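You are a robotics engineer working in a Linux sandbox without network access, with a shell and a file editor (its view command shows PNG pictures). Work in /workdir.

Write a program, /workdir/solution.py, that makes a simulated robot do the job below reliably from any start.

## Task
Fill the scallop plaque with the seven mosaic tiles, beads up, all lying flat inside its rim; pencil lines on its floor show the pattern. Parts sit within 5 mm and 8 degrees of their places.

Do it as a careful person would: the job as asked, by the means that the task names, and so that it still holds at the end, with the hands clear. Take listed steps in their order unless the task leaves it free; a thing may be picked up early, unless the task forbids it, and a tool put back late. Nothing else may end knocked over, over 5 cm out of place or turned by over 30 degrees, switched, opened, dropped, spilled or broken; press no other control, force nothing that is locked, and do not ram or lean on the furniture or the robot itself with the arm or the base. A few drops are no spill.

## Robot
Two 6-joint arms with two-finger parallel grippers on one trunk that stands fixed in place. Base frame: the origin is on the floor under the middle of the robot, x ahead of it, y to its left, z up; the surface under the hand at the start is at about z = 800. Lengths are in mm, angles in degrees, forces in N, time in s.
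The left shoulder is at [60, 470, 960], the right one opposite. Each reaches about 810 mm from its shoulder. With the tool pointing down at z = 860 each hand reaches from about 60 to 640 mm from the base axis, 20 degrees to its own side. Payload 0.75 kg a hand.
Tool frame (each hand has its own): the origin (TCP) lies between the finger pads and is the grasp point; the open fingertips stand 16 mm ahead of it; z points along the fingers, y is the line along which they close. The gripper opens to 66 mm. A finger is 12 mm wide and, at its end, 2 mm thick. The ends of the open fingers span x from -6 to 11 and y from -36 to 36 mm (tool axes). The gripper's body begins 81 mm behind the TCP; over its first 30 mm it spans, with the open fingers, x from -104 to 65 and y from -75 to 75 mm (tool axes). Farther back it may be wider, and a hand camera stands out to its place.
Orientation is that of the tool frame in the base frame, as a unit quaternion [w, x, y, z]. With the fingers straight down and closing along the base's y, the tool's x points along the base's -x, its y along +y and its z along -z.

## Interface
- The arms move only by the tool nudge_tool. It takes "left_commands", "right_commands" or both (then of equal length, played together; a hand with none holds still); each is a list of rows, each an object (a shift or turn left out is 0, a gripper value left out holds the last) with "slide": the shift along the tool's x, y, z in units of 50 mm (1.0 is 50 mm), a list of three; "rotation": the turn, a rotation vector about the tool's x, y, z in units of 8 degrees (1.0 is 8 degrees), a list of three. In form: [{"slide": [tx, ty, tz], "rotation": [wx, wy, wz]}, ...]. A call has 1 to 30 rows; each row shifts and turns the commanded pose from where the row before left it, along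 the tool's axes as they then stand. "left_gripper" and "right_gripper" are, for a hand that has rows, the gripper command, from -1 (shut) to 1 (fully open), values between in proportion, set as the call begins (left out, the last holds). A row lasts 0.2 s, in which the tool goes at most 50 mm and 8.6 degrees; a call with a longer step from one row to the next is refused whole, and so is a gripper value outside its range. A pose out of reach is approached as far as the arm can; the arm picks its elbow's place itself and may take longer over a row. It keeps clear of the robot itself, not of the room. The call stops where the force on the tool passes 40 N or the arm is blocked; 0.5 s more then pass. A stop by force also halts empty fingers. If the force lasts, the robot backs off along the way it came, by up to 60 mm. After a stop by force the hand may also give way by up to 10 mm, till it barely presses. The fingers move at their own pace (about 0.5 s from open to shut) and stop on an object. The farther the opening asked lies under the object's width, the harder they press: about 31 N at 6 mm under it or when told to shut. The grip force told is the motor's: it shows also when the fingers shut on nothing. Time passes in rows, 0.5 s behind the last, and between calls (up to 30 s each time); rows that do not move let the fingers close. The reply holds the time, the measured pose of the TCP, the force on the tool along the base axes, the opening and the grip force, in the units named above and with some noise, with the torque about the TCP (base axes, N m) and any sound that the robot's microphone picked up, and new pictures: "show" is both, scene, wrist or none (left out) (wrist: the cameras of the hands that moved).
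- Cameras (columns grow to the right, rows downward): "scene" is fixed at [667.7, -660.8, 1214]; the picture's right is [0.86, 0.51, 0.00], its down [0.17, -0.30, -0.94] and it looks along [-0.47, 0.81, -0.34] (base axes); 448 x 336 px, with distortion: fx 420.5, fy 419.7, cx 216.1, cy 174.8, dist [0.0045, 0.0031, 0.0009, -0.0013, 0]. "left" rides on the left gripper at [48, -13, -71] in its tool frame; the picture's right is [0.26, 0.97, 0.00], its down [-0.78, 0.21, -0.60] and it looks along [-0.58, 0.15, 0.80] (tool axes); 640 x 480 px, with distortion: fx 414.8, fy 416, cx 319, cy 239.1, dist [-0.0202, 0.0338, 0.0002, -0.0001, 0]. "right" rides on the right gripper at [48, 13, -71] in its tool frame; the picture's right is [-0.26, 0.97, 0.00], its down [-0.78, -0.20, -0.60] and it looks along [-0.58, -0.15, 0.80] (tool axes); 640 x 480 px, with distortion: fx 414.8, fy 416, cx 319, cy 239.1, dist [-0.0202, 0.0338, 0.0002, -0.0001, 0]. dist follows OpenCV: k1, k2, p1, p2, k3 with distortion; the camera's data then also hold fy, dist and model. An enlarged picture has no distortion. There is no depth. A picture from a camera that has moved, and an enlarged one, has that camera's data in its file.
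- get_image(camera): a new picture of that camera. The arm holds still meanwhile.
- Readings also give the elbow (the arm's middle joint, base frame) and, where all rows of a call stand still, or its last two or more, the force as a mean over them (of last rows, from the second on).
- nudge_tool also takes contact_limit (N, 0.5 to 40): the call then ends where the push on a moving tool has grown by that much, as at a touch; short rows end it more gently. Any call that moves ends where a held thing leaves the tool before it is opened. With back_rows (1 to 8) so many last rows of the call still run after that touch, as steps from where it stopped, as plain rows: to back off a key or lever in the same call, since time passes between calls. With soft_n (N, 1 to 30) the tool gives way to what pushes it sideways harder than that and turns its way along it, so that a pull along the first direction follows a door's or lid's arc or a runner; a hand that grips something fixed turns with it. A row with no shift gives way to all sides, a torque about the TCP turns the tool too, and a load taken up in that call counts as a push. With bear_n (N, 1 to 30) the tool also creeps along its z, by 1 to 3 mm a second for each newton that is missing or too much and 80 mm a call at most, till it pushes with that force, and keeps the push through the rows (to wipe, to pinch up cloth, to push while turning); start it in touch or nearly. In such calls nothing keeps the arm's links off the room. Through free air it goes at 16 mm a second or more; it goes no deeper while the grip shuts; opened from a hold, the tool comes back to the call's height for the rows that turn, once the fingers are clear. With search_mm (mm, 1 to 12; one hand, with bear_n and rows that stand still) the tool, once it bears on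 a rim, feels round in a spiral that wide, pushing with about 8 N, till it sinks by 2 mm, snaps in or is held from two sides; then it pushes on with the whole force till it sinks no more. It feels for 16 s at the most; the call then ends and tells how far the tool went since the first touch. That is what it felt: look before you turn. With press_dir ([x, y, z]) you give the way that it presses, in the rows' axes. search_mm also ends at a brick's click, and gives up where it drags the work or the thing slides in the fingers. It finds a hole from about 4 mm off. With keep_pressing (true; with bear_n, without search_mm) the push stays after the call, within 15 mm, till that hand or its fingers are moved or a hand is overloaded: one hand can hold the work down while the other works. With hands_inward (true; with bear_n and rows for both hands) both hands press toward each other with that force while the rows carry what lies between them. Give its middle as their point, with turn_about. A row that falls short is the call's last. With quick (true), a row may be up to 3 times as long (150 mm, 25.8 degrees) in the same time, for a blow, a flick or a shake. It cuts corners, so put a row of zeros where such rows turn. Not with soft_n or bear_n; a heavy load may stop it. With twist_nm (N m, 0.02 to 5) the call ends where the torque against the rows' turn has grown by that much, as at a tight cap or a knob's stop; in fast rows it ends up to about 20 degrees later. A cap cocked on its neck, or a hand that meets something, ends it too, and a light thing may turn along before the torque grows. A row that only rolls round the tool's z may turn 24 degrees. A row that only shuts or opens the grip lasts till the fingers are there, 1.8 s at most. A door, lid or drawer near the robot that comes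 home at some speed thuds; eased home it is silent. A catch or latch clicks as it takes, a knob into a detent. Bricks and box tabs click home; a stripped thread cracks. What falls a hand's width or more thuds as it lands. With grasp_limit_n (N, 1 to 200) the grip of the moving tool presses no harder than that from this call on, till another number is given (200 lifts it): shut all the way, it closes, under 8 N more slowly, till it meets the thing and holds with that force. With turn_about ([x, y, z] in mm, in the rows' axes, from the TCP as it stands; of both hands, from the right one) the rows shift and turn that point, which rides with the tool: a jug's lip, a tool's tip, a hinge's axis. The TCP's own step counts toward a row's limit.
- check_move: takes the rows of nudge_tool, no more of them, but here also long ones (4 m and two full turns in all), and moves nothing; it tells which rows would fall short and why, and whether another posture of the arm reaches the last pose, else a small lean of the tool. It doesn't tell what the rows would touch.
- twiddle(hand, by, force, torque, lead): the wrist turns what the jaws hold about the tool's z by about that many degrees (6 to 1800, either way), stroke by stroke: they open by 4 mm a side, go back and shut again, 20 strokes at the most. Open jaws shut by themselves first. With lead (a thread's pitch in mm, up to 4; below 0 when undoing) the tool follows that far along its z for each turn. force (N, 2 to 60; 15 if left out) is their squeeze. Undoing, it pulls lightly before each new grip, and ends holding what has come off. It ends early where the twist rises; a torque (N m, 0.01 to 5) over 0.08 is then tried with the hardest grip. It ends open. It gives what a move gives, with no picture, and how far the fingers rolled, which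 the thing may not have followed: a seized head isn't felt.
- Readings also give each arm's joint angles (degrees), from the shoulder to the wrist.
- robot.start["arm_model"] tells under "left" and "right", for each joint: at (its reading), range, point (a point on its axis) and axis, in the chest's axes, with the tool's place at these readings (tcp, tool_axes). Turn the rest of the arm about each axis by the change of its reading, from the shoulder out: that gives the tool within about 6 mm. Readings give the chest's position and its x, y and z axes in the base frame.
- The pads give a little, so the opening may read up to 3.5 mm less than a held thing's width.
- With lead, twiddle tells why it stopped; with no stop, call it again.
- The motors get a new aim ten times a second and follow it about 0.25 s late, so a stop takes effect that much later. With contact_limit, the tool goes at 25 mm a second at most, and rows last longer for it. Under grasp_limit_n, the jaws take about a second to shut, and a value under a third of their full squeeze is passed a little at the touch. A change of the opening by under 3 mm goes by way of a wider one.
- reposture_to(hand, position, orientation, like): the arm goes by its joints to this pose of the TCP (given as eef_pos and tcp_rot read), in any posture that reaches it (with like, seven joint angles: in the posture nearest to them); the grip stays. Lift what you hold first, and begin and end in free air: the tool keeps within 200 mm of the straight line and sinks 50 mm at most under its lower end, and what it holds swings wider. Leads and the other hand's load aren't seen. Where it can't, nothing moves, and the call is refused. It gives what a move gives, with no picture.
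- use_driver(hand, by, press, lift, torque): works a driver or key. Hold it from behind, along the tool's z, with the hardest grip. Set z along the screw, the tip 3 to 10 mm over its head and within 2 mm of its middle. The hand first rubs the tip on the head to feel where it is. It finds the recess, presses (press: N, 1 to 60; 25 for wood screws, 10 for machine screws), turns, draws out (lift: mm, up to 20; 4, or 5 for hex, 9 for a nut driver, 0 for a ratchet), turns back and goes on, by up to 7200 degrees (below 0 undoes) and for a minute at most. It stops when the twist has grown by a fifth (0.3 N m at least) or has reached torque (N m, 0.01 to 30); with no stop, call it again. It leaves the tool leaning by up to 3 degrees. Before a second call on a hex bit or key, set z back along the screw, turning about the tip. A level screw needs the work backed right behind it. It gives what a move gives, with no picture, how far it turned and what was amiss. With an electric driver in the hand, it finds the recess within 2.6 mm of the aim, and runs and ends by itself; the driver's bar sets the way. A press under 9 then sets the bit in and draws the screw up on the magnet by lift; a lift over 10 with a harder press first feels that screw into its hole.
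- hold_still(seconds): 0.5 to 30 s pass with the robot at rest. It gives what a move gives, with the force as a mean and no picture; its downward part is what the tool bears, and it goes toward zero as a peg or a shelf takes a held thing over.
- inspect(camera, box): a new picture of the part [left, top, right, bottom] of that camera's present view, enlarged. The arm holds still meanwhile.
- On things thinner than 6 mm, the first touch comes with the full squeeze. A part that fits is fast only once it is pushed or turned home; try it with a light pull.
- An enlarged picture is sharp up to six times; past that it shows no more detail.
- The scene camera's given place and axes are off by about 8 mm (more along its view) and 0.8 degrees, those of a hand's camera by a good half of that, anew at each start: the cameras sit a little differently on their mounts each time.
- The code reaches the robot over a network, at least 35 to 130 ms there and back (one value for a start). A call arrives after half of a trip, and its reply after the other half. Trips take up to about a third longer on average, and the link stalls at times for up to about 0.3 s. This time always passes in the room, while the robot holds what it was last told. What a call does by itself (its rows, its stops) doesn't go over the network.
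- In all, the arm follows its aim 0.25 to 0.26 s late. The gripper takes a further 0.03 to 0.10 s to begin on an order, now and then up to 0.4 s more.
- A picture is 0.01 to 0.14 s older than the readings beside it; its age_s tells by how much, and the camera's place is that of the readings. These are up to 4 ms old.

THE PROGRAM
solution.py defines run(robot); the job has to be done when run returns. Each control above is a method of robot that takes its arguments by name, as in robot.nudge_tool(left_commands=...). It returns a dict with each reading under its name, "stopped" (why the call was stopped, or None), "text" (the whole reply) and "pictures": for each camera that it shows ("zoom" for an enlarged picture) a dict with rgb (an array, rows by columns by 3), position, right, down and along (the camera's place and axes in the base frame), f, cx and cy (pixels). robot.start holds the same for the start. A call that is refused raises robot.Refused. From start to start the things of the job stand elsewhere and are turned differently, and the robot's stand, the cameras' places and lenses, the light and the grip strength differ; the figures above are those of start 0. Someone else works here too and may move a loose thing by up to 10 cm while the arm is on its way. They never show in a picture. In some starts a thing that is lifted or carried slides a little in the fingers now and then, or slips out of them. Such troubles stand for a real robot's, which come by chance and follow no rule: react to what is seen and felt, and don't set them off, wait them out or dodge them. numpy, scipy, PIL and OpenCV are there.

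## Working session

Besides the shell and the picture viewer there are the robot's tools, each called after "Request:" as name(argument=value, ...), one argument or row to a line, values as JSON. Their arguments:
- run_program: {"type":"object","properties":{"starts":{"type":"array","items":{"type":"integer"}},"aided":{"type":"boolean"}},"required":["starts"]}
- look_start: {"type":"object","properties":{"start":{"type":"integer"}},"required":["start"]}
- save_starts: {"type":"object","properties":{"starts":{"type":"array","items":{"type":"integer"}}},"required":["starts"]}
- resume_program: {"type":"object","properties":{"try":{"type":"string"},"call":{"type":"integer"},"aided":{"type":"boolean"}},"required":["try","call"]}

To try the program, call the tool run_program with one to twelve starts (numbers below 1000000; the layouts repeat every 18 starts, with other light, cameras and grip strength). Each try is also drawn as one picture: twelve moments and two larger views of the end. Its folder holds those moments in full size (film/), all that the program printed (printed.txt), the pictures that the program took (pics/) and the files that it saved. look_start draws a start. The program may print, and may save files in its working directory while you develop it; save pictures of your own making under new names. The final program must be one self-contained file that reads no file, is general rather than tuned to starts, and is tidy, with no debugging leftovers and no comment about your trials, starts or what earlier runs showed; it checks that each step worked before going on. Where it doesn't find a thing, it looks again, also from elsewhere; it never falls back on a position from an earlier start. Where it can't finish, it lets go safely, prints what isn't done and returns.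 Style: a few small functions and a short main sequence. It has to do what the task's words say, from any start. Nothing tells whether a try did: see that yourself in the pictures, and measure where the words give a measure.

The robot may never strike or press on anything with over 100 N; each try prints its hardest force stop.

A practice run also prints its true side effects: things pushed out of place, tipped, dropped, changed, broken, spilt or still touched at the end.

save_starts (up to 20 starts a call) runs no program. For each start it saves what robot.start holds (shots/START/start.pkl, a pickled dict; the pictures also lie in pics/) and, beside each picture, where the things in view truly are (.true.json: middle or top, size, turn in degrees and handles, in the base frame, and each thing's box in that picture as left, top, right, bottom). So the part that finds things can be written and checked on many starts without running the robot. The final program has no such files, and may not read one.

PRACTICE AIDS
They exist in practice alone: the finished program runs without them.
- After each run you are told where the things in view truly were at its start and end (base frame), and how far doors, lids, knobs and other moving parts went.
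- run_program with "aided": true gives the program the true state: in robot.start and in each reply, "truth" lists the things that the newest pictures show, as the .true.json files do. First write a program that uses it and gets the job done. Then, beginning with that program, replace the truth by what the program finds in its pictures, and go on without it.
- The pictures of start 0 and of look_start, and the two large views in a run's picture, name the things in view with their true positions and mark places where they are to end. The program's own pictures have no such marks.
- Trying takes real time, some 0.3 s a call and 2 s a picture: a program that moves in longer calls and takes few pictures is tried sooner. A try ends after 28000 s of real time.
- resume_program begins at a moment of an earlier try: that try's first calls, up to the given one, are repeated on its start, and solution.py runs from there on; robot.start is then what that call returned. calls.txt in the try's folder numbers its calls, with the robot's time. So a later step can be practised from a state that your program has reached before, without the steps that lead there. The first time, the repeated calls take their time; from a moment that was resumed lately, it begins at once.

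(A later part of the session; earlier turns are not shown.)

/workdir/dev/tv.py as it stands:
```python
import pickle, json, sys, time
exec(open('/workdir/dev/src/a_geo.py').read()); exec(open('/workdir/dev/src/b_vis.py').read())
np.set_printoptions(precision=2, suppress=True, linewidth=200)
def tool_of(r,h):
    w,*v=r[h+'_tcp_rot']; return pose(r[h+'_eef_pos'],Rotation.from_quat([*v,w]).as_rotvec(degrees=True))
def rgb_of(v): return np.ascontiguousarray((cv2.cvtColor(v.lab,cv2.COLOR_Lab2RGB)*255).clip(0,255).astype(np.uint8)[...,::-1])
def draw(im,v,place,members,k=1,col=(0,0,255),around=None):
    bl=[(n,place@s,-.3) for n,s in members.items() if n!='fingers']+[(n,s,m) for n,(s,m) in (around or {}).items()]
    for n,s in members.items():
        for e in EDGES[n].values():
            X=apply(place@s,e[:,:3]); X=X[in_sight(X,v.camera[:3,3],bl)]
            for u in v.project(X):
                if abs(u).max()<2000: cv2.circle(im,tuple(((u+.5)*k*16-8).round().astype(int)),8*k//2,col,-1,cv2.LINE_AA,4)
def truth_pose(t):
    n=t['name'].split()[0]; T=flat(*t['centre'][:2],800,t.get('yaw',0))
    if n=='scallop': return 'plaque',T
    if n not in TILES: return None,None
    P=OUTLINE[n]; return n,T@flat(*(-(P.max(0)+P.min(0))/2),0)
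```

```bash
cd /workdir; cat dev/src/d_job.py
```

```text
# ---------------------------------------------------------------- the job

GROUND = np.stack(np.meshgrid(np.arange(150, 660, 10.), np.arange(-380, 600, 10.), [TABLE]), -1)[:, :, 0]
MIDDLE = flat(410, 90, TABLE)
BASE_PLATE = 185    # how far the robot's own plate reaches ahead
TRIES = 12


def attempt(step, *arguments):
    """What a step gives, or True if it met a setback."""
    try:
        return step(*arguments)
    except Setback as setback:
        print(setback)
        return True


def around_point(place, radius):
    return norm(GROUND[..., :2] - place[:2, 3], axis=2) < radius


def blockers(plaque, group, but=None, margin=.7):
    """The plaque and the tiles in it as things that may hide another."""
    return {name: (plaque @ place, margin) for name, place in group.items() if name != but}


def lies_right(name, place):
    """Whether a tile at this pose in the plaque lies flat in its cell."""
    error = between(CELL[name], place)
    return norm(error[:2]) < 4 and abs(error[5]) < 6 and norm(error[3:5]) < 3 and error[2] < 3


class Job:
    """What is known of the table, and the steps that get one tile after the other into the plaque."""

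    def __init__(self, robot):
        self.arms = {side: Arm(robot, side) for side in SHOULDER}
        self.arm = self.arms['left']
        self.places = {}                                            # the plaque and the loose tiles, in the base frame
        self.missing = dict.fromkeys(('plaque', *TILES), MIDDLE)    # where to look for the things not found
        self.laid = {}                                              # the tiles that lie right, in the plaque
        self.touched = False                                        # whether they have to be inspected anew
        self.tile = self.grasp = self.held = None                   # the tile in work, its grasp, its pose in the tool
        self.tries = dict.fromkeys(self.missing, 0)
        self.penalty = {name: {side: np.zeros(len(GRASPS)) for side in SHOULDER} for name in TILES}
        self.unseen = np.ones(GROUND.shape[:2])
        self.bare = np.zeros(GROUND.shape[:2], bool)
        self.table = np.zeros(GROUND.shape[:2], bool)               # where things have lain
        self.heading = 0                                            # the side to look from next
        self.random = np.random.default_rng(0)
        for side, arm in self.arms.items():
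            self.scan(arm.view(robot.start['pictures'][side]))
        for arm in self.arms.values():
            arm.take_over()

    # finding things

    def group(self):
        return {'plaque': np.eye(4), **self.laid}

    def lose(self, name, last_seen):
        self.places.pop(name, None)
        self.missing[name] = flat(*last_seen[:2, 3], TABLE, yaw_of(last_seen))
        self.unseen[:] = 1
        return Setback(f"the {name if name == 'plaque' else name + ' tile'} is not where it was")

    def scan(self, view):
        """Note the missing things that a view shows, and where the table is bare."""
        for name, near in list(self.missing.items()):
            place = locate(view, name, near, 520, self.group() if name == 'plaque' else None)
            if place is not None:
                self.places[name] = place
                self.table |= around_point(place, 90 if name == 'plaque' else 45)
                del self.missing[name]
        light, tinted = (view.sample(view.channel(name), view.project(GROUND)) for name in ('light', 'tinted'))
        steep = around_point(view.camera, view.camera[2, 3] - TABLE) & ~np.isnan(light)
        self.bare[steep] = ((light > 1.8) & (tinted < .5))[steep]
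        near = norm(GROUND - view.camera[:3, 3], axis=2) < 520
        self.unseen[cv2.erode(np.uint8(near & ~np.isnan(light)), np.ones((7, 7))) > 0] *= .15

    def use(self, side):
        """The arm of this side, with the other one out of its way."""
        for arm in self.arms.values():
            if arm.side != side:
                self.park(arm)
        self.arm = self.arms[side]
        return self.arm

    def park(self, arm):
        rest = flat(330, SHOULDER[arm.side][1], 1040) @ DOWN
        if norm(between(rest, arm.tool)[:3]) > 80:
            arm.travel(rest)

    def look_from_above(self, point, distance, whim=0):
        """Bring a camera to where it has a point in view; whim varies the side that it looks from."""
        tools, costs = flat(*point[:2], TABLE) @ viewpoints(distance), {}
        self.heading += 137.5
        for arm in [self.arm] if self.arm.shut else self.arms.values():
            turning = abs(joints(arm.side, tools)[:, 5] - arm.angles[5]) / 150
            costs[arm.side] = strain(arm.side, tools) + abs(LEANS - 17) / 15 + turning + 1.5 * (arm is not self.arm)
            costs[arm.side] -= whim * np.cos(np.radians(YAWS - self.heading))
        side = min(costs, key=lambda side: costs[side].min())
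        if np.isfinite(costs[side].min()):
            self.use(side).travel(tools[costs[side].argmin()])
        return self.arm

    def survey(self, at_least=0):
        """Look over the table for the missing things, first round the places where they were seen last."""
        for count in range(16):
            if count >= at_least and not self.missing:
                break
            centres = [near[:3, 3] for near in self.missing.values()] or [MIDDLE[:3, 3]]
            spread = np.min([norm((GROUND - centre) * (1, .6, 1), axis=2) for centre in centres], 0)
            worth = cv2.blur(self.unseen / (1 + (spread / 170) ** 4), (15, 15), borderType=cv2.BORDER_CONSTANT)
            point = GROUND.reshape(-1, 3)[worth.argmax()]
            self.unseen[norm(GROUND - point, axis=2) < 80] *= .3
            self.scan(self.look_from_above(point, 340 if count < 8 else 270, count // 4).look())
        for name in self.missing:
            self.tries[name] += 2

    def free_spots(self, name):
        """Spots with room for a tile, between the places where things have lain."""
        disc = cv2.getStructuringElement(cv2.MORPH_ELLIPSE, (11, 11)).astype(np.float32)
        free = cv2.filter2D(np.float32(self.bare), -1, disc / disc.sum(), borderType=cv2.BORDER_CONSTANT) > .95
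        hull = cv2.convexHull(cv2.findNonZero(np.uint8(self.table)))
        free &= (cv2.fillConvexPoly(np.zeros(free.shape), hull, 1) > 0) & (GROUND[..., 0] > BASE_PLATE + 60)
        for other, place in self.places.items():
            free &= ~around_point(place, 0 if other == name else 155 if other == 'plaque' else 100)
        return GROUND[::2, ::2][free[::2, ::2]][:, :2]

    # handling a tile

    def pick(self, target):
        """Take the tile by its bead and lift it."""
        arm, name, grasp = self.arm, self.tile, GRASPS[self.grasp]
        beside = inv(self.places[name]) @ self.places['plaque']
        arm.travel(self.places[name] @ viewpoints(190)[self.grasp])
        place = locate(arm.look(), name, self.places[name], 130, around=blockers(self.places['plaque'], self.group()))
        if place is None:
            raise self.lose(name, self.places[name])
        self.places[name] = place
        if not np.isfinite(carrying(efforts(arm.side, place), efforts(arm.side, target), self.grasp)):
            raise Setback(f'the {name} tile needs another grasp')
        for height in 34, 21, 11, 4, 0, 0, 0:
            arm.close_in(up(height) @ place @ grasp, WIDE if height > 30 else NARROW)
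            reach, around = 4. if height > 30 else 2.5, blockers(place @ beside, self.group())
            place, share, _ = fit(arm.look(), place, {name: np.eye(4)}, (8, 8, 6, 2, 2, 5), reach, around)
            if share < .45:
                raise self.lose(name, self.places[name])
            self.places[name] = place
            if height == 0 and (abs(between(place @ grasp, arm.tool)) < (2.5, 3, 2.6, 2, 3, 4)).all():
                break
        else:
            raise Setback(f'the fingers do not get round the bead of the {name} tile')
        self.held = inv(arm.tool) @ place
        arm.grip(0)
        arm.go(up(CARRY) @ arm.tool, 10, speed=120)
        self.check_hold(arm.look(), 3.)

    def check_hold(self, view, reach, around=None):
        """Measure how the tile sits in the fingers; gives its pose."""
        share, held = fit_held(view, self.arm.tool, self.tile, self.held, reach, around)
        if self.arm.gap < 8 or share < .3:
            raise Setback(f'the {self.tile} tile does not sit in the fingers')
        self.held = held
        return self.arm.tool @ held

    def let_go(self):
        """Ease the arm, open the fingers and draw them up past the bead."""
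        self.arm.step(self.arm.tool, learn=False)
        self.places[self.tile] = self.arm.tool @ self.held
        self.held = None
        self.arm.grip(NARROW)
        self.arm.step(up(35) @ self.arm.tool, speed=100)

    def set_down(self, spot):
        """Put the held tile on a spot, which it has to meet at the table's height."""
        arm = self.arm
        self.bare &= ~around_point(spot, 30)
        arm.travel(up(CARRY) @ spot @ inv(self.held))
        attempt(self.check_hold, arm.look(), 2.)
        for height in 42, 33, 26:
            arm.step(up(height) @ spot @ inv(self.held))
        if not arm.touch_down(up(-25) @ spot @ inv(self.held)) or (arm.tool @ self.held)[2, 3] > spot[2, 3] + 14:
            raise Setback(f'there is no free table under the {self.tile} tile')
        self.let_go()

    def put_back(self):
        """Get the hand free after a setback: set the tile down nearby, unless it has left the fingers."""
        arm, place = self.arm, self.arm.tool @ self.held
        if arm.gap < 8:
            self.held, self.touched = None, True
            arm.grip(NARROW)
            raise self.lose(self.tile, place)
        stops = np.r_[spots_turned(self.free_spots(self.tile)), [self.places[self.tile]]]
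        cost = carrying((0, arm.angles[5]), efforts(arm.side, stops), self.grasp)
        cost[-1] = 50
        self.set_down(stops[np.argmin(cost + norm(stops[:, :3, 3] - place[:3, 3], axis=1) / 200)])

    # recovering a dropped tile

    def sight_askew(self, name):
        return match_askew(self.arm.look(), name, self.missing[name][:3, 3])

    def recover(self, name):
        """Look from several sides at a tile that does not lie flat; turn it over unless its bead can be taken."""
        misfit = 0
        for distance, whim in (340, 0), (250, 4), (250, 4), (250, 4):
            self.look_from_above(self.missing[name][:3, 3], distance, whim)
            places, errors = self.sight_askew(name)
            misfit += errors
            self.lose(name, places[misfit.argmin()])
        if misfit.min() > 16:
            raise Setback(f'it does not show how the {name} tile lies')
        if places[misfit.argmin(), 2, 2] > .6:
            self.places[name] = places[misfit.argmin()]
            del self.missing[name]
            return
        likely = np.flatnonzero((misfit < misfit.min() + 1.5) & (places[:, 2, 2] < .6))
        plans = {rest: plan_righting(name, places[rest], self.free_spots(name)) for rest in likely}
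        rest = min(plans, key=lambda rest: plans[rest][0] + misfit[rest] + self.random.uniform(0, self.tries[name]))
        if not np.isfinite(plans[rest][0]):
            raise Setback(f'the {name} tile lies overturned out of reach')
        self.turn_over(name, rest, raised_edge(name, places[rest])[0], *plans[rest][1:])

    def turn_over(self, name, rest, edge, side, lean, attitude, release):
        """Pinch a tile's raised edge, carry it to a free spot and let it tip over, bead up."""
        arm = self.use(side)
        for back, aside in (100, 65), (75, 50):
            arm.travel(pinch(edge, lean, attitude, back, aside))
            edge, _ = raised_edge(name, self.sight_askew(name)[0][rest])
        self.touched = True
        try:
            for back in 40, 15, 0:
                arm.close_in(pinch(edge, lean, attitude, back), 54)
            arm.grip(0)
            if arm.gap < 2:
                raise Setback(f'the fingers missed the edge of the {name} tile')
            self.lose(name, release)
            for goal in up(75) @ arm.tool, up(65) @ release, up(20) @ release, release:
                arm.go(goal, speed=100)
            arm.grip(NARROW)
            arm.step(up(-16) @ release, speed=60, learn=False)     # the table frees a tile that clings to a finger
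        finally:
            arm.grip(50)
            arm.step(arm.tool @ flat(0, 0, -45), speed=60)

    # laying a tile

    def track(self, reach, search=0):
        """Look at the held tile and the plaque; gives the tile's pose in the plaque."""
        view, plaque = self.arm.look(), self.places['plaque']
        tile = self.check_hold(view, 1.5, blockers(plaque, self.group()))
        slack, around, fits = np.array((1, 1, 1, .3, .3, .4)) * reach, {self.tile: (tile, 1.5)}, []
        for x, y in sorted(itertools.product(range(-search, search + 1, 12), repeat=2), key=norm):
            fits.append(fit(view, plaque @ flat(x, y, 0), self.group(), slack, min(reach, 5), around))
            if fits[-1][1] > .73:
                break
        found, share, _ = max(fits, key=lambda found: found[1] * found[2] ** .5)
        if share < .5:
            raise self.lose('plaque', plaque)
        self.places['plaque'] = found
        return inv(found) @ tile

    def guide(self, place, height):
        """One step of the held tile toward a height over a place in the plaque; gives where it got to."""
        self.arm.step(self.places['plaque'] @ up(height) @ place @ inv(self.held), speed=100, learn=height > THICK)
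        return self.track(2 if height < 25 else 4)

    def insert(self, entry):
        """Lower the held tile by sight; tells whether it got down between the rim and its neighbours."""
        for height in 17, 12.5, 9, 5, 2, .5:
            place = self.guide(entry, height)
            if apply(place, at_height(OUTLINE[self.tile], 0))[:, 2].max() < FLOOR + 4:
                return True
            if height == 9 and clearances(self.tile, place, self.laid).min() < -.3:
                break
        self.guide(flat(*place[:2, 3], FLOOR, yaw_of(place)), 22)
        return False

    def lay(self):
        """Put the held tile into its cell and push it snug."""
        entry = entry_place(self.tile, self.laid)
        self.arm.travel(up(CARRY - 10) @ self.places['plaque'] @ entry @ inv(self.held))
        self.touched = True
        self.track(14, search=48)
        for height in 40, 30, 23:
            self.guide(entry, height)
        if not any(self.insert(entry @ flat(*self.random.normal(0, .5, 2) * (count > 2), 0)) for count in range(8)):
            raise Setback(f'the {self.tile} tile does not go in')
        snug = snug_place(self.tile, self.laid) if len(self.laid) < len(TILES) - 1 else entry
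        for height in 1.2, 0, 0, 0:
            place = self.guide(snug, height)
            if height == 0 and (room_left(self.tile, place, self.laid) > .8).all():
                break
        self.let_go()

    def inspect(self):
        """Look at the plaque from above and keep as laid only the tiles that lie flat in their cells."""
        plaque = self.places['plaque']
        loose = {name: inv(plaque) @ self.places[name] for name in TILES if name in self.places}
        group = self.group() | {name: place if lies_right(name, place) else CELL[name]
                                for name, place in loose.items() if norm(between(CELL[name], place)[:2]) < 12}
        right, wrong, seen = {}, {}, False
        for whim in 0, 2, 4:
            view = self.look_from_above(plaque[:3, 3], 300, whim).look_closely(plaque[:3, 3], 190)
            found = locate(view, 'plaque', plaque, 130, group)
            if found is None:
                continue
            plaque, seen = found, True
            for name in group.keys() - right.keys() - {'plaque'}:
                alone, around = {name: np.eye(4)}, blockers(plaque, group, name, -.3)
                place, share, _ = fit(view, plaque @ group[name], alone, (3, 3, 2, 5, 5, 4), 2., around)
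                place = inv(plaque) @ place
                if share > .45 and lies_right(name, place):
                    level = plaque @ flat(*place[:2, 3], FLOOR, yaw_of(place))
                    right[name] = inv(plaque) @ fit(view, level, alone, (3, 3, .01, .01, .01, 4), 1., around)[0]
                elif share > .6:
                    wrong[name] = place
            if len(right) == len(group) - 1:
                break
        if not seen:
            raise self.lose('plaque', plaque)
        self.places['plaque'], self.laid, self.touched = plaque, right, False
        for name in group.keys() - {'plaque'}:
            if name in right:
                self.places.pop(name, None)
            elif name in wrong:
                self.places[name] = plaque @ wrong[name]
            else:
                self.lose(name, plaque @ group[name])

    def crowder(self, name):
        """The laid tile that has to lie better before there is room for this one, if there is such a tile."""
        gaps = {other: clearances(name, CELL[name], {other: place})[-1]
                for other, place in self.laid.items() if self.tries[other] < 4}
        worst = min(gaps, key=gaps.get, default=None)
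        if worst and gaps[worst] < .5 and clearances(name, entry_place(name, self.laid), self.laid).min() < .45:
            return worst

    def advance(self, name):
        """Bring a tile one leg nearer to its cell."""
        plaque = self.places['plaque']
        if name in self.laid:
            self.places[name], self.touched = plaque @ self.laid.pop(name), True
        self.tries[name] += 1
        self.bare |= around_point(self.places[name], 60)
        cost, side, grasp, spot = route(self.places[name], plaque, name, self.free_spots(name), self.penalty[name])
        if not np.isfinite(cost):
            self.survey(4)
            raise Setback(f'the {name} tile is out of reach')
        self.use(side)
        self.tile, self.grasp = name, grasp
        self.penalty[name][side] += 3 * np.cos(np.radians(YAWS - YAWS[grasp])).clip(0) ** 4
        self.pick(plaque @ CELL[name] if spot is None else spot)
        if spot is None:
            self.lay()
        else:
            self.set_down(spot)
            self.penalty[name][side][:] = 0

    def urgency(self, name):
        """Tiles lying askew in the plaque come first, the last one handled before the others; troublesome ones wait."""
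        plaque = self.places.get('plaque', MIDDLE)
        apart = name not in self.places or norm(self.places[name][:2, 3] - plaque[:2, 3]) > 100
        return self.tries[name] // 4, apart, apart or name != self.tile

    def proceed(self):
        """Take the step that is due; tells whether there was one."""
        todo = [name for name in TILES if name not in self.laid and self.tries[name] < TRIES]
        name = min(todo, key=self.urgency, default=None)
        if 'plaque' in self.missing and self.tries['plaque'] < TRIES:
            self.survey()
        elif self.held is not None:
            self.put_back()
        elif 'plaque' in self.missing or not (name or self.touched):
            return False
        elif self.touched:
            self.inspect()
        elif name in self.missing:
            self.survey()
            if name in self.missing:
                self.recover(name)
        else:
            self.advance(self.crowder(name) or name)
        return True

    def unhand(self):
        """Lower a tile that is still held until it meets something, and let it go."""
        if self.held is not None:
            self.arm.touch_down(up(TABLE - 25 - (self.arm.tool @ self.held)[2, 3]) @ self.arm.tool)
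            self.let_go()


def run(robot):
    job = Job(robot)
    attempt(job.survey, 4)
    for _ in range(150):
        if not attempt(job.proceed):
            break
    attempt(job.unhand)
    for arm in job.arms.values():
        attempt(job.park, arm)
    left = [name for name in TILES if name not in job.laid]
    print(f"Not done: these tiles are not in their cells: {', '.join(left)}." if left else 'All seven tiles are laid.')
```

```bash
cd /workdir; cat dev/src/a_geo.py
```

```text
"""Fill the scallop plaque with its seven mosaic tiles.

Each tile is taken by its bead and guided into its cell by the hand's camera: models of the
tiles and of the plaque are fitted to the edges in the pictures. A tile that no arm can bring
to its cell in one go is set down on a free spot of the table and taken up anew. One that is
moved or slips away is looked for again, and turned over if it lies bead down.
Lengths are in mm, angles in degrees, and poses are 4 x 4 matrices.
"""
import itertools
from operator import itemgetter

import cv2
import numpy as np
from numpy.linalg import inv, norm
from scipy.optimize import minimize
from scipy.spatial.transform import Rotation

FIRST = itemgetter(0)


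class Setback(Exception):
    """A step did not work out; the tile has to be looked for and tried again."""


# ---------------------------------------------------------------- poses

def pose(shift=(0, 0, 0), turn=(0, 0, 0)):
    matrix = np.eye(4)
    matrix[:3, :3] = Rotation.from_rotvec(turn, degrees=True).as_matrix()
    matrix[:3, 3] = shift
    return matrix


def flat(x, y, z, yaw=0):
    return pose((x, y, z), (0, 0, yaw))


def up(height):
    return flat(0, 0, height)


def yaw_of(place):
    return np.degrees(np.arctan2(place[1, 0], place[0, 0]))


def between(a, b):
    """The shift and the turn that lead from pose a to pose b, in the axes of a."""
    step = inv(a) @ b
    return np.r_[step[:3, 3], Rotation.from_matrix(step[:3, :3]).as_rotvec(degrees=True)]


def apply(matrix, points):
    return points @ matrix[:3, :3].T + matrix[:3, 3]


def at_height(polygon, z):
    return np.c_[polygon, np.full(len(polygon), z)]


def circle(radius, corners):
    angle = np.arange(corners) * 2 * np.pi / corners
    return radius * np.c_[np.cos(angle), np.sin(angle)]


def mirrored(half):
    return np.r_[half, np.array(half)[::-1] * (-1, 1)]


def sides(polygon):
    """Outward normals and offsets of the sides of a counter-clockwise polygon."""
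    normals = (np.roll(polygon, -1, 0) - polygon)[:, ::-1] * (1, -1)
    normals /= norm(normals, axis=1, keepdims=True)
    return normals, (normals * polygon).sum(1)


# ---------------------------------------------------------------- the parts

TABLE, FLOOR, RIM = 800., 16., 22.5
THICK, BEAD, BEAD_TOP, BEAD_RADIUS, CAP_RADIUS = 6.5, 15., 22.8, 9., 5.
# The plaque: the inner and the outer edge of its rim, and the ends of the pencil lines.
WELL = mirrored([(24.24, -65.46), (81.05, 2.94), (67.57, 31.88), (44.97, 53.4), (15.77, 65.05)])
SHELL = mirrored([
    (41.5, -78.7), (44.7, -75.5), (44.7, -58.3), (89.2, -4.7), (91.6, -.4), (92.1, 3.6), (89.2, 12.1), (89.7, 15.8),
    (89.3, 21), (87, 26.6), (84.4, 29.9), (79.1, 34), (76.3, 38.9), (72.7, 42.8), (69.6, 51), (65.7, 55.1),
    (60.9, 57.8), (54.9, 59.4), (49.6, 63.5), (46, 65.1), (41.8, 70.2), (36.3, 73.7), (30.7, 75), (22.7, 74.3),
    (18.9, 75.6), (12.4, 76.3), (7.5, 79.2), (2.5, 80.7)])
HUBS = np.array([(-28.75, -34.99), (21.68, -24.39), (23.42, 5.98), (20.11, 11.01), (-10.78, 20.53), (-23.21, 12.44)])
SPOKES = np.array([(-37.48, -45.33), (38.18, -45.62), (79.6, 5.96), (40.56, 55.46), (-13.53, 64.79), (-68.3, 23.73)])
# Each tile in the plaque, in the order of laying: the place of its bead, then its corners.
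TILES = {
    'yellow': [(1.2, -47.1), (-23.9, -64.7), (23.9, -64.7), (38.6, -47), (21.5, -24.9), (-28.5, -35.4), (-38.4, -47.2)],
    'teal': [(-48.7, -6.1), (-70.5, 23.8), (-80.2, 3.1), (-39.1, -46.4), (-29.2, -34.8), (-23.8, 12.1)],
    'blue': [(45.3, -13.3), (39.3, -46.2), (80.2, 3.1), (79.1, 5.5), (23.9, 5.5), (22.2, -24.2)],
    'purple': [(-34.5, 36), (-14, 64.3), (-15.6, 64.3), (-44.6, 52.8), (-66.9, 31.4), (-70.1, 24.7), (-23.3, 13),
               (-11.3, 20.8)],
    'orange': [(48.1, 23.9), (78.6, 6.5), (66.9, 31.4), (44.6, 52.8), (40.6, 54.3), (20.7, 11.1), (23.7, 6.5)],
    'green': [(10.1, 41.2), (39.7, 54.7), (15.6, 64.3), (-13, 64.3), (-10.3, 20.9), (19.8, 11.6)],
    'pink': [(-3, -7.3), (-28.2, -34.4), (21.2, -24), (22.9, 5.8), (19.8, 10.6), (-10.7, 20), (-22.7, 12.1)],
}
CELL = {name: flat(*bead, FLOOR) for name, (bead, *_) in TILES.items()}
OUTLINE = {name: np.subtract(corners, bead) for name, (bead, *corners) in TILES.items()}
# Hue and chroma in the Lab colour space.
COLOUR = {'yellow': (89, 48), 'teal': (192, 25), 'blue': (273, 26), 'purple': (304, 35), 'orange': (52, 44),
          'green': (140, 36), 'pink': (24, 25), 'gold': (88, 42), 'wood': (91, 13)}
FINGER = np.array([(-6.6, 33.85, -4.3), (-1.3, 32.75, 15.2), (8.6, 32.75, 15.2), (8.6, 34.35, 15.2), (13, 41.4, -4.3)])


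def edge_points(path, closed=True, trim=1.2, facing=(-1, 1)):
    """Points along a path, with its direction; the channel of an edge is higher to its left.

    The edge counts only where the cosine between its right side and the way to the eye is in facing.
    """
    rows = []
    for a, b in zip(path, np.roll(path, -1, 0) if closed else path[1:]):
        length = norm(b - a)
        way = (b - a) / length
        spots = np.arange(trim + (length - 2 * trim) % 1.5 / 2, length - trim, 1.5) if trim else [length / 2]
        rows += [np.r_[a + way * spot, way, facing] for spot in spots]
    return np.array(rows)


def prism(polygon, bottom, top, grow=0.):
    """A convex solid as rows of planes (normal, offset)."""
    normals, offsets = sides(polygon)
    return np.r_[np.c_[normals, 0 * offsets, offsets + grow], [(0, 0, 1, top + grow), (0, 0, -1, grow - bottom)]]


def plaque_edges():
    strokes = [*zip(HUBS, np.roll(HUBS, -1, 0)), *zip(HUBS, SPOKES)]
    parts = [edge_points(at_height(WELL[::-1], RIM))]
    for stroke in strokes:
        for line in np.array(stroke), np.array(stroke[::-1]):
            parts.append(edge_points(at_height(line - .45 * sides(line)[0][0], FLOOR + .3), False, 3))
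    return {'light': np.concatenate(parts), 'wood': edge_points(at_height(SHELL, RIM))}


def tile_edges(name):
    """The glazed sides lose their colour at a grazing view; then the colour ends at the upper edge."""
    upper = edge_points(at_height(OUTLINE[name], THICK), facing=(-1, .45))
    lower = edge_points(at_height(OUTLINE[name], 0), facing=(.36, 1))
    return {name: np.r_[upper, lower], 'gold': edge_points(at_height(circle(CAP_RADIUS, 30), BEAD_TOP), trim=0)}


def solids(name, grow):
    if name == 'plaque':
        inner = zip(WELL, np.roll(WELL, -1, 0))
        return [prism(np.array([a, a * 1.12, b * 1.12, b]), 0, RIM, -.3) for a, b in inner]
    return [prism(OUTLINE[name], 0, THICK, grow), prism(circle(BEAD_RADIUS + 1, 10), THICK, BEAD_TOP - .5)]


def askew_poses(name):
    """How a dropped tile may lie, one side lowest: propped up, on edge, bead down, or level on its bead."""
    rests = []
    for (x, y), offset in zip(*sides(OUTLINE[name])):
        bead_down = 180 - np.degrees(np.arctan2(BEAD_TOP - THICK, offset - .8 * BEAD_RADIUS))
        for slope in *range(0, 106, 15), bead_down, 179.9:
            rests.append(pose(turn=(0, slope, 0)) @ flat(0, 0, 0, -np.degrees(np.arctan2(y, x))))
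    return np.concatenate([flat(0, 0, 0, yaw) @ np.array(rests) for yaw in range(0, 360, 5)])


EDGES = {name: tile_edges(name) for name in TILES} | {'plaque': plaque_edges()}
EDGES['fingers'] = {'dark': np.r_[edge_points(FINGER[::-1], False, .6), edge_points(FINGER * (1, -1, 1), False, .6)]}
```

```bash
cd /workdir; cat dev/src/b_vis.py; cat dev/src/z_dbg.py; cat dev/build.sh
```

```text
# ---------------------------------------------------------------- seeing

def white_of(picture):
    rgb = picture['rgb'].reshape(-1, 3) / 255
    level = rgb.min(1)
    return np.median(rgb[level >= np.percentile(level, 80)], 0)


def camera_of(picture):
    axes = np.c_[picture['right'], picture['down'], picture['along']]
    return pose(picture['position'], Rotation.from_matrix(axes).as_rotvec(degrees=True))


class View:
    """A picture without distortion and colour cast, with the pose of its camera."""

    def __init__(self, picture, white):
        f, cx, cy, rgb = picture['f'], picture['cx'], picture['cy'], picture['rgb']
        self.lens = np.array([(f, 0, cx), (0, f, cy), (0, 0, 1.)])
        lens = np.array([(f, 0, cx), (0, picture.get('fy', f), cy), (0, 0, 1.)])
        maps = cv2.initUndistortRectifyMap(lens, picture.get('dist'), None, self.lens, rgb.shape[1::-1], cv2.CV_32F)
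        rgb = cv2.remap(np.float32(rgb / 255 * .8 / white), *maps, cv2.INTER_LINEAR, borderMode=cv2.BORDER_REPLICATE)
        self.lab = cv2.cvtColor(cv2.GaussianBlur(rgb, (0, 0), .7), cv2.COLOR_RGB2Lab)
        self.chroma = norm(self.lab[..., 1:], axis=2)
        dark = np.uint8((self.lab[..., 0] < 28) & (self.chroma < 7) | (self.lab[..., 0] < 14))
        self.hidden = cv2.dilate(cv2.morphologyEx(dark, cv2.MORPH_OPEN, np.ones((9, 9))), np.ones((9, 9))) > 0
        self.camera = camera_of(picture)
        self.channels = {'dark': -self.lab[..., 0] / 40}

    def channel(self, name):
        """How much of a colour each pixel has; NaN where the robot hides the view."""
        if name not in self.channels:
            if name == 'light':
                level = self.lab[..., 0] / 30
            elif name == 'tinted':
                level = self.chroma / 16
            else:
                hue, chroma = COLOUR[name]
                turned = (self.lab[..., 1] + 1j * self.lab[..., 2]) * np.exp(-1j * np.radians(hue))
                level = np.clip((turned.real - 1.3 * np.maximum(abs(turned.imag) - 3, 0)) / chroma, 0, 1.3)
                level += (name == 'wood') * self.lab[..., 0] / 30
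            self.channels[name] = np.float32(np.where(self.hidden, np.nan, level))
        return self.channels[name]

    def project(self, points):
        rays = apply(inv(self.camera), points) @ self.lens.T
        return rays[..., :2] / np.maximum(rays[..., 2:], 1)

    def sample(self, image, pixels):
        return cv2.remap(image, np.float32(pixels), None, cv2.INTER_LINEAR, borderValue=np.nan)


def in_sight(points, eye, blockers):
    """Which points can be seen from the eye past the given (name, pose, growth) of things."""
    clear = np.ones(len(points), bool)
    for name, place, grow in blockers:
        start, end = apply(inv(place), points), apply(inv(place), eye)
        for planes in solids(name, grow):
            slope = (end - start) @ planes[:, :3].T + 1e-9
            cut = (planes[:, 3] - start @ planes[:, :3].T) / slope
            clear &= np.where(slope < 0, cut, 0).max(1).clip(0) >= np.where(slope > 0, cut, 1).min(1)
    return clear


def edge_offsets(view, channel, points, ways, reach):
    """For edge points in camera axes: the way to the picture's edge, its gradient and its weight."""
    slant = points[:, :2] / points[:, 2:]
    normal = (ways[:, :2] - slant * ways[:, 2:])[:, ::-1] * (-1, 1)
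    normal /= norm(normal, axis=1, keepdims=True)
    scale = view.lens[0, 0] / points[:, 2:]
    sigma = np.maximum(reach * scale, 1.1)
    steps = np.linspace(-3, 3, 41) * sigma
    pixels = (slant * view.lens[0, 0] + view.lens[:2, 2])[:, None] + steps[..., None] * normal[:, None]
    profile = view.sample(view.channel(channel), pixels)
    drop = np.nan_to_num(-np.diff(profile) - .012 * np.diff(steps)).clip(0)
    steps = (steps[:, 1:] + steps[:, :-1]) / 2
    pull = drop * np.exp(-.5 * (steps / sigma) ** 2)
    mass = pull.sum(1)
    offset = (pull * steps).sum(1) / (mass + 1e-6) / scale[:, 0]
    weight = np.where(np.isnan(profile[:, 20]), np.nan, mass ** 2 / (mass ** 2 + .15 ** 2))
    return offset, np.c_[normal, -(normal * slant).sum(1)], weight


def fit(view, guess, members, slack, reach=4., around=None, mirroring=False):
    """Fit a rigid group of things, {name: pose in the group}, to the edges in a view.

    slack tells how far the guess may be off along and about each axis, around holds other things
    that may be in the way, and mirroring says that no side of a tile shows its own colour. Gives
    the pose, the share of the edge points in sight that lie on an edge, and their number.
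    """
    parts = [(channel, apply(spot, edge[:, :3]), edge[:, 3:6] @ spot[:3, :3].T, edge[:, 6:])
             for name, spot in members.items() for channel, edge in EDGES[name].items()]
    points, along, facing = (np.concatenate(column) for column in list(zip(*parts))[1:])
    place, firmness = guess, np.diag(.7 ** 2 / np.square(slack))
    for step, sigma in enumerate(np.r_[np.geomspace(reach, .3, 14), [.3] * 4]):
        to_camera = inv(view.camera) @ place
        if step % 6 == 0:
            eye = inv(to_camera)[:3, 3]
            blockers = [(name, spot, -.3) for name, spot in members.items() if name != 'fingers']
            blockers += [(name, inv(place) @ spot, margin) for name, (spot, margin) in (around or {}).items()]
            cosine = np.cross(eye - points, along)[:, 2] / norm(eye - points, axis=1) * (not mirroring)
            seen = in_sight(points, eye, blockers) & (cosine >= facing[:, 0]) & (cosine <= facing[:, 1])
        found = [edge_offsets(view, channel, apply(to_camera, spots), ways @ to_camera[:3, :3].T, sigma)
                 for channel, spots, ways, _ in parts]
        offset, gradient, weight = map(np.concatenate, zip(*found))
        used = seen & ~np.isnan(weight)
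        gradient = gradient @ to_camera[:3, :3]
        rows = np.c_[gradient, np.radians(np.cross(points, gradient))][used]
        weighted = rows.T * weight[used]
        change = np.linalg.solve(weighted @ rows + firmness, weighted @ offset[used] + firmness @ between(place, guess))
        place = place @ pose(change[:3], change[3:])
    return place, weight[used].sum() / (used.sum() + 10), int(used.sum())


def fit_held(view, tool, name, last, reach, around):
    """Fit a tile whose bead lies between the finger pads; gives the share found and its pose in the tool."""
    def starting(held, reach, mirroring=False):
        x, _, z = apply(held, np.array([0, 0, BEAD]))
        pivot = pose((x, 0, z), (0, np.degrees(np.arctan2(held[0, 2], held[2, 2])), 0))
        seat, slack = flat(0, 0, -BEAD, yaw_of(inv(pivot) @ held)), np.array((1, .3, 1, .2, 1, 2)) * reach
        place, share, _ = fit(view, tool @ pivot, {name: seat}, slack, reach, around, mirroring)
        return share, inv(tool) @ place @ seat

    best = starting(last, reach)
    if best[0] < .65:
        best = max(best, starting(last, .8, mirroring=True), key=FIRST)
    if best[0] < .55:
        slides = [pose((0, 0, sunk), (0, tilt, 0)) for sunk in (0, 5) for tilt in (0, -10, 10)]
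        slid = max((starting(slide @ last, 3.) for slide in slides), key=FIRST)
        best = slid if slid[0] > best[0] + .1 else best
    return best


def guesses(view, name, near, radius):
    """Places near a point where the colours look like the thing lying flat, the best first."""
    if name == 'plaque':
        outline, channel, top, pitch, hole = SHELL, 'tinted', RIM - 4, 4., 0
    else:
        outline, channel, top, pitch, hole = OUTLINE[name], name, THICK, 2., 6
    half, count = 28, int(radius / pitch) + 28
    grid = np.stack(np.meshgrid(*[np.arange(-count, count + 1) * pitch] * 2, [top]), -1)[:, :, 0] + near
    ground = np.nan_to_num((view.sample(view.channel(channel), view.project(grid)) - .38) * 4).clip(-1, 1)
    peaks = []
    for yaw in range(0, 360, 8):
        corners = apply(flat(0, 0, 0, yaw), at_height(outline, 0))[:, :2] / pitch + half
        inside = cv2.fillPoly(np.zeros((2 * half + 1,) * 2, np.float32), [np.int32(corners * 16)], 1, shift=4)
        stamp = cv2.circle(2 * inside - cv2.dilate(inside, np.ones((9, 9))), (half, half), hole, 0, -1)
        _, score, _, (i, j) = cv2.minMaxLoc(cv2.matchTemplate(ground, stamp / abs(stamp).sum(), cv2.TM_CCORR))
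        peaks.append((score, flat(*grid[j + half, i + half] - (0, 0, top), yaw)))
    tops = [now for before, now, after in zip(peaks[-1:] + peaks, peaks, peaks[1:] + peaks)
            if now[0] >= max(before[0], after[0])]
    tops.sort(key=lambda peak: -peak[0])
    return [place for score, place in tops[:5] if score > max(.35, tops[0][0] - .2)]


def has_hue(name, colours):
    _, a, b = colours.sum(0)
    return len(colours) > 0 and abs((np.degrees(np.arctan2(b, a)) - COLOUR[name][0] + 180) % 360 - 180) <= 16


def likeness(view, name, place):
    """How well the patch of a tile's colour covers its face at a pose; 0 with another hue or with no bead."""
    bead = view.project(apply(place, at_height(circle(.8 * BEAD_RADIUS, 16), BEAD_TOP - 1)))
    if (view.sample(view.channel(name), bead[None]) > .5).mean() > .45:
        return 0
    face = np.array(list(itertools.product(range(-60, 60, 2), range(-60, 60, 2), [THICK])))
    eye, (normals, offsets) = apply(inv(place), view.camera[:3, 3]), sides(OUTLINE[name])
    under = face + (face - eye) * THICK / (eye[2] - THICK)
    beyond, beyond_foot = ((points[:, :2] @ normals.T - offsets).max(1) for points in (face, under))
    pixels = view.project(apply(place, face))[None]
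    level = view.sample(view.channel(name), pixels)[0]
    seen = ~np.isnan(level) & in_sight(face + (0, 0, .5), eye, [(name, np.eye(4), -.3)])
    inside, outside = seen & (beyond < 0), seen & (0 < beyond) & (beyond < 12) & (beyond_foot > 0)
    if not has_hue(name, view.sample(view.lab, pixels)[0][inside]):
        return 0
    return 1 - ((level[inside] < .38).sum() + (level[outside] > .38).sum()) / inside.sum()


def locate(view, name, near, radius, members=None, around=None):
    """The pose of a thing that lies at or near a pose, or None if it does not show clearly."""
    best, best_score = None, 0
    for guess in [near, *guesses(view, name, near[:3, 3], radius)]:
        reach, least = (5., 200) if name == 'plaque' else (3., 70)
        place, share, count = fit(view, guess, members or {name: np.eye(4)}, (20, 20, 12, 3, 3, 15), reach, around)
        if share > .58 and count > least and abs(place[2, 3] - TABLE - 10) < 45:
            alike = 1 if name == 'plaque' else likeness(view, name, place)
            if alike > .5 and share + alike > best_score:
                best, best_score = place, share + alike
    return best


def colour_patch(view, name, near):
    """The outline of the largest patch of a tile's colour near a point, and where on the table it is."""
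    patches = cv2.findContours(np.uint8(view.channel(name) > .38), cv2.RETR_EXTERNAL, cv2.CHAIN_APPROX_NONE)[0]
    found = []
    for patch in patches:
        ray = view.camera[:3, :3] @ inv(view.lens) @ np.r_[patch[:, 0].mean(0), 1]
        depth = (TABLE + 15 - view.camera[2, 3]) / ray[2]
        point, area = view.camera[:3, 3] + depth * ray, cv2.contourArea(patch) * (depth / view.lens[0, 0]) ** 2
        off = norm(point - near)
        if 200 < area < 4000 and off < 300 and has_hue(name, view.lab[cv2.fillPoly(0 * view.chroma, [patch], 1) > 0]):
            found.append((area / (1 + (off / 80) ** 4), patch[:, 0], point))
    if not found:
        raise Setback(f'the {name} tile is nowhere to be seen')
    return max(found, key=FIRST)[1:]


def match_askew(view, name, near):
    """The poses of a tile lying askew that cover the patch of its colour, and how badly each does."""
    patch, point = colour_patch(view, name, near)
    ways = circle(1, 24)
    ways = ways[~np.isnan(view.sample(view.channel(name), [patch[(patch @ ways.T).argmax(0)] + 3 * ways])[0])]
    extent, scale = (patch @ ways.T).max(0) + .5, apply(inv(view.camera), point)[2] / view.lens[0, 0]
    rows = np.c_[ways, (ways @ view.lens[:2, 2] - extent) / view.lens[0, 0]] @ view.camera[:3, :3].T
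    bead, slab = [(0, 0, 10, 1), (0, 0, BEAD_TOP, 1)], [(x, y, z, 1) for x, y in OUTLINE[name] for z in (0, THICK)]
    places = flat(*point) @ askew_poses(name)
    for _ in range(5):
        spots = (np.array(bead + slab) @ places.transpose(0, 2, 1))[..., :3]
        pixels = view.project(spots)
        error = np.c_[(extent - (pixels[:, 2:] @ ways.T).max(1)) * scale, .3 * (TABLE - spots[..., 2].min(1))]
        places[:, :3, 3] += error @ np.linalg.pinv(np.r_[rows, [(0, 0, .3)]]).T
    facing = places[:, :3, 2] @ (view.camera[:3, 3] - point) / norm(view.camera[:3, 3] - point)
    coloured = view.sample(view.channel(name), pixels[None, :, 0])[0] > .5
    return places, np.minimum((error ** 2).mean(1) + 4 * np.where(coloured, facing > .3, facing < -.4), 9)


# ---------------------------------------------------------------- development logging
import pickle, time, traceback, sys
np.set_printoptions(precision=1, suppress=True, linewidth=220)
_L = dict(calls=[], fits=[], notes=[]); _n = [0]; _t = [0.]; _txt = open('trace.txt', 'w')
def note(*a):
    print(f'[{_n[0]} {_t[0]:.0f}]', *a, file=_txt, flush=True)
class _Robot:
    def __init__(s, r): s._r = r; s.start = r.start; s.Refused = r.Refused
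    def __getattr__(s, name):
        def call(**k):
            r = getattr(s._r, name)(**k); _n[0] += 1; _t[0] = r.get('t', _t[0])
            for c, p in (r.get('pictures') or {}).items(): p['tag'] = (_n[0], c)
            _L['calls'].append((name, k, {a: b for a, b in r.items() if a != 'pictures'}))
            if r['stopped'] or 'ound' in r['text']: note('TEXT', r['stopped'], [l for l in r['text'].split('\n') if 'ound' in l][:2])
            return r
        return call
_vinit = View.__init__
def _view(s, picture, white):
    _vinit(s, picture, white); s.tag = picture.get('tag'); s.args = ({k: v for k, v in picture.items() if k != 'rgb'}, white)
View.__init__ = _view
_fit = fit
def fit(view, guess, members, slack, reach=4., around=None, mirroring=False):
    r = _fit(view, guess, members, slack, reach, around, mirroring)
    _L['fits'].append((view.tag, sys._getframe(1).f_code.co_name, guess, members, slack, reach, around, r))
    return r
def _wrap(cls, name, after):
    f = getattr(cls, name) if cls else globals()[name]
    def g(*a, **k):
        r = f(*a, **k); after(r, *a, **k); return r
    setattr(cls, name, g) if cls else globals().__setitem__(name, g)
def _xyz(T): return between(np.eye(4), T)
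def _keep(v, s, picture): _L.setdefault('views', {})[v.tag] = (v.args, v.camera, cv2.imencode('.webp', picture['rgb'], [cv2.IMWRITE_WEBP_QUALITY, 101])[1], s.tool)
_wrap(Arm, 'view', _keep)
_wrap(Arm, 'step', lambda r, s, goal, *a, **k: (_L.setdefault('steps', []).append((_n[0], s.side, goal, s.aim, s.angles, s.bias.copy(), k.get('learn', True))), note('      step', s.side[0], goal[:3, 3], 'err', s.tool[:3, 3] - goal[:3, 3], goal[:3, :3] @ between(goal, s.tool)[3:], 'bias', s.bias.round(2).tolist(), s.gap)))
_wrap(None, 'route', lambda r, place, plaque, name, spots, *a: note('ROUTE', name, _xyz(place), len(spots), 'cost %.1f' % r[0], r[1], YAWS[r[2]], LEANS[r[2]], None if r[3] is None else _xyz(r[3])))
_wrap(None, 'locate', lambda r, view, name, *a, **k: r is not None and note(' locate', name, _xyz(r), [(round(f[-1][1], 2), f[-1][2]) for f in _L['fits'][-6:] if f[-1][0] is r]))
def _hold(r, s, *a):
    s._h = 'bead %s axis %.1f yaw %.1f %.2f' % (apply(s.held, np.array([0, 0, 16.5]))[::2], np.degrees(np.arctan2(s.held[0, 2], -s.held[2, 2])), np.degrees(np.arctan2(s.held[1, 0], -s.held[0, 0])), max(f[-1][1] for f in _L['fits'][-8:] if f[0] == _L['fits'][-1][0]))
    if sys._getframe(2).f_code.co_name != 'track': note(' hold', s.tile, s._h)
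_wrap(Job, 'check_hold', _hold)
_wrap(Job, 'track', lambda r, s, reach, **k: note('  track', s.tile, between(_L['aim'], r), 'clear %.1f' % clearances(s.tile, r, s.laid).min(), ['%.2f %d' % f[-1][1:] for f in _L['fits'][-82:] if f[-1][0] is s.places['plaque']][0], s._h))
_wrap(None, 'entry_place', lambda r, name, laid: (_L.__setitem__('aim', r), note('ENTRY', name, between(CELL[name], r)[[0, 1, 5]], 'clear %.2f' % clearances(name, r, laid).min())))
_wrap(None, 'snug_place', lambda r, name, laid: (_L.__setitem__('aim', r), note('SNUG', name, between(CELL[name], r)[[0, 1, 5]])))
_wrap(Job, 'insert', lambda r, s, *a: note('INSERT', s.tile, r))
_wrap(Arm, 'touch_down', lambda r, s, *a: note('TOUCH', r))
_wrap(Job, 'inspect', lambda r, s, *a: note('LAID', *[f'{n} {between(CELL[n], p)[[0, 1, 5]]} {clearances(n, p, s.laid).min():.1f};' for n, p in s.laid.items()]))
def _ask(r, s, name):
    P, c = r; j = c.argmin(); _L.setdefault('ask', []).append(c)
    note(' OVER', name, P[j][:3, 3], 'slope %.0f dir %.0f' % (np.degrees(np.arccos(P[j][2, 2])), np.degrees(np.arctan2(P[j][1, 2], P[j][0, 2]))), 'misfit %.1f' % c[j])
_wrap(Job, 'sight_askew', _ask)
_turn_over = Job.turn_over
def _turn_logged(s, name, rest, edge, side, lean, spin, release):
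    P = askew_poses(name)[rest]
    note('RIGHTING', name, 'slope %.0f' % np.degrees(np.arccos(P[2, 2])), 'misfits', np.array([c[rest] for c in _L['ask'][-4:]]), 'edge', _xyz(edge)[[0, 1, 2, 5]], side, lean, spin[:3, 2].round(2), 'release', release[:3, 3])
    _turn_over(s, name, rest, edge, side, lean, spin, release)
Job.turn_over = _turn_logged
_wrap(Arm, 'grip', lambda r, s, gap: note('      grip', gap, s.gap))
_sinit = Setback.__init__
def _setback(s, *a): _sinit(s, *a); note('SETBACK', *a)
Setback.__init__ = _setback
_run = run
def run(robot):
    for c, p in robot.start['pictures'].items(): p['tag'] = (0, c)
    t0 = time.time()
    try: _run(_Robot(robot))
    except Exception: traceback.print_exc(); note(traceback.format_exc())
    print('calls', _n[0], 'robot s', _t[0], 'real s', round(time.time() - t0), 'cpu', round(time.process_time()))
    pickle.dump(_L, open('log.pkl', 'wb'))
cd /workdir/dev/src; cat a_geo.py b_vis.py c_arm.py d_job.py > ../core.py
if [ "$1" = final ]; then cp ../core.py /workdir/solution.py; else cat ../core.py $1 z_dbg.py > /workdir/solution.py; fi
```

```bash
cd /workdir; head -20 runs/023_start75/trace.txt; cat dev/ov.py; ls runs/023_start75; ls shots | head -30
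```

```text
[0 0]  locate plaque [479.5  77.2 805.8   1.5  -1.5 -92.2] [(np.float64(0.84), 548)]
[0 0]  locate blue [610.8  40.  803.3  -0.7  15.   -8.5] [(np.float64(0.63), 74)]
[0 0]  locate orange [563.7 332.  810.8  -0.6  -0.8 113.5] [(np.float64(0.76), 151)]
[0 0]  locate pink [568.1 245.2 808.9   0.7  -1.8 -75.1] [(np.float64(0.79), 141)]
[0 0]  locate yellow [432.1 -83.  799.1  -2.   -0.3  10.4] [(np.float64(0.82), 149)]
[0 0]  locate purple [ 549.5 -253.7  801.3   -2.4    2.8  136.7] [(np.float64(0.81), 141)]
[3 10]       step r [ 330. -470. 1040.] err [-0.4  0.8 -1.2] [-0.   0.1  0.1] bias [-0.03, -0.0, -0.04, 0.0, 0.02, -0.01] 65.9
[4 11]       step l [ 342.    68.9 1045.5] err [0.3 0.5 0.1] [ 0.1 -0.   0. ] bias [-0.0, -0.01, 0.01, -0.02, -0.02, -0.0] 65.9
[5 11]  locate green [427.8 245.8 803.8  -1.7   0.8 174.8] [(np.float64(0.76), 160)]
[6 14]       step l [ 280.5   90.  1071.2] err [ 0.4  0.4 -0.6] [ 0.1 -0.2 -0.2] bias [0.0, 0.0, -0.02, -0.08, -0.0, -0.06] 65.9
[8 18]       step l [ 450.4  370.4 1071.2] err [-0.1  0.4 -0. ] [ 0.3 -0.1  0.2] bias [0.01, 0.02, -0.04, -0.12, 0.02, -0.02] 65.9
[10 22]       step l [ 265.9  -22.5 1069.3] err [-0.7  1.  -0.6] [ 0.1 -0.1 -0.2] bias [0.02, 0.07, -0.13, -0.14, 0.03, -0.06] 65.9
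[12 26]       step l [ 212.    -1.1 1045.5] err [-0.3  0.3  1.5] [-0.3  0.1  0.2] bias [0.01, 0.12, -0.15, -0.1, 0.05, -0.02] 65.9
[14 31]       step l [ 330.  470. 1040.] err [ 0.3 -0.4  0.3] [-0.  -0.1  0.1] bias [0.03, 0.12, -0.14, -0.1, 0.06, 0.02] 65.9
[15 34]       step r [ 440.1 -309.5 1071.2] err [-0.2 -1.3 -0.3] [ 0.1 -0.4 -0.1] bias [-0.01, 0.09, -0.2, 0.0, 0.16, -0.05] 65.9
[16 34]  locate teal [ 419.2 -275.4  799.2   -0.2    2.4  146.3] [(np.float64(0.86), 156)]
[16 34] ROUTE yellow [432.1 -83.  799.1  -2.   -0.3  10.4] 56 cost 10.9 right 60 0 [390. -60. 800.   0.   0. -30.]
[17 38]       step r [424.2 -98.2 920.3] err [-0.9  1.1  1.2] [-0.1 -0.   0.2] bias [-0.05, 0.09, -0.15, 0.02, 0.11, -0.05] 65.9
[18 38]  locate yellow [425.3 -71.2 798.2  -2.6  -0.3  10.8] [(np.float64(0.78), 149)]
[19 41]       step r [426.  -67.1 858.5] err [-0.7  0.   1.3] [-0.1  0.   0.3] bias [-0.06, 0.12, -0.15, 0.02, 0.07, -0.0] 65.9
from tv import *
def load(run):
    return pickle.load(open(f'/workdir/runs/{run}/log.pkl','rb'))
def view_of(L,tag):
    (pic,white),cam,png,tool=L['views'][tag]; v=View({**pic,'rgb':cv2.imdecode(png,1)},white); v.camera=cam; v.tool=tool; return v
def overlay(L,n,k=1,plain=False):
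    tag=[t for t in L["views"] if t[0]>=n][0]; n=tag[0]; v=view_of(L,tag); im=cv2.resize(rgb_of(v),None,fx=k,fy=k,interpolation=cv2.INTER_CUBIC); best={}
    for t,fn,guess,members,slack,reach,around,r in L['fits']:
        key=tuple(members)
        if t==tag and (key not in best or r[1]*r[2]**.5>best[key][0][1]*best[key][0][2]**.5): best[key]=(r,members,around)
    y=0
    for key,(r,members,around) in best.items():
        if not plain: draw(im,v,r[0],members,k,(0,0,255) if 'plaque' in key else (0,255,0),around)
        y+=16; cv2.putText(im,f'{n} {key[0]} {r[1]:.2f} {r[2]}',(4,im.shape[0]-y),0,.5,(0,255,255),1)
    return im
if __name__=='__main__':
    L=load(sys.argv[1]); cols=int(sys.argv[2]); k=2 if 'x2' in sys.argv else 1
    ims=[overlay(L,int(n),k,'plain' in sys.argv) for n in sys.argv[3:] if n.isdigit()]
    if 'top' in sys.argv: ims=[im[:300*k] for im in ims]
    while len(ims)%cols: ims.append(ims[0]*0)
    cv2.imwrite('v.png',np.vstack([np.hstack(ims[i:i+cols]) for i in range(0,len(ims),cols)]))
calls.txt
film
film.png
log.pkl
pics
printed.txt
solution.py
trace.txt
0
1
10
11
12
13
14
15
16
17
2
3
4
5
6
7
8
9
```

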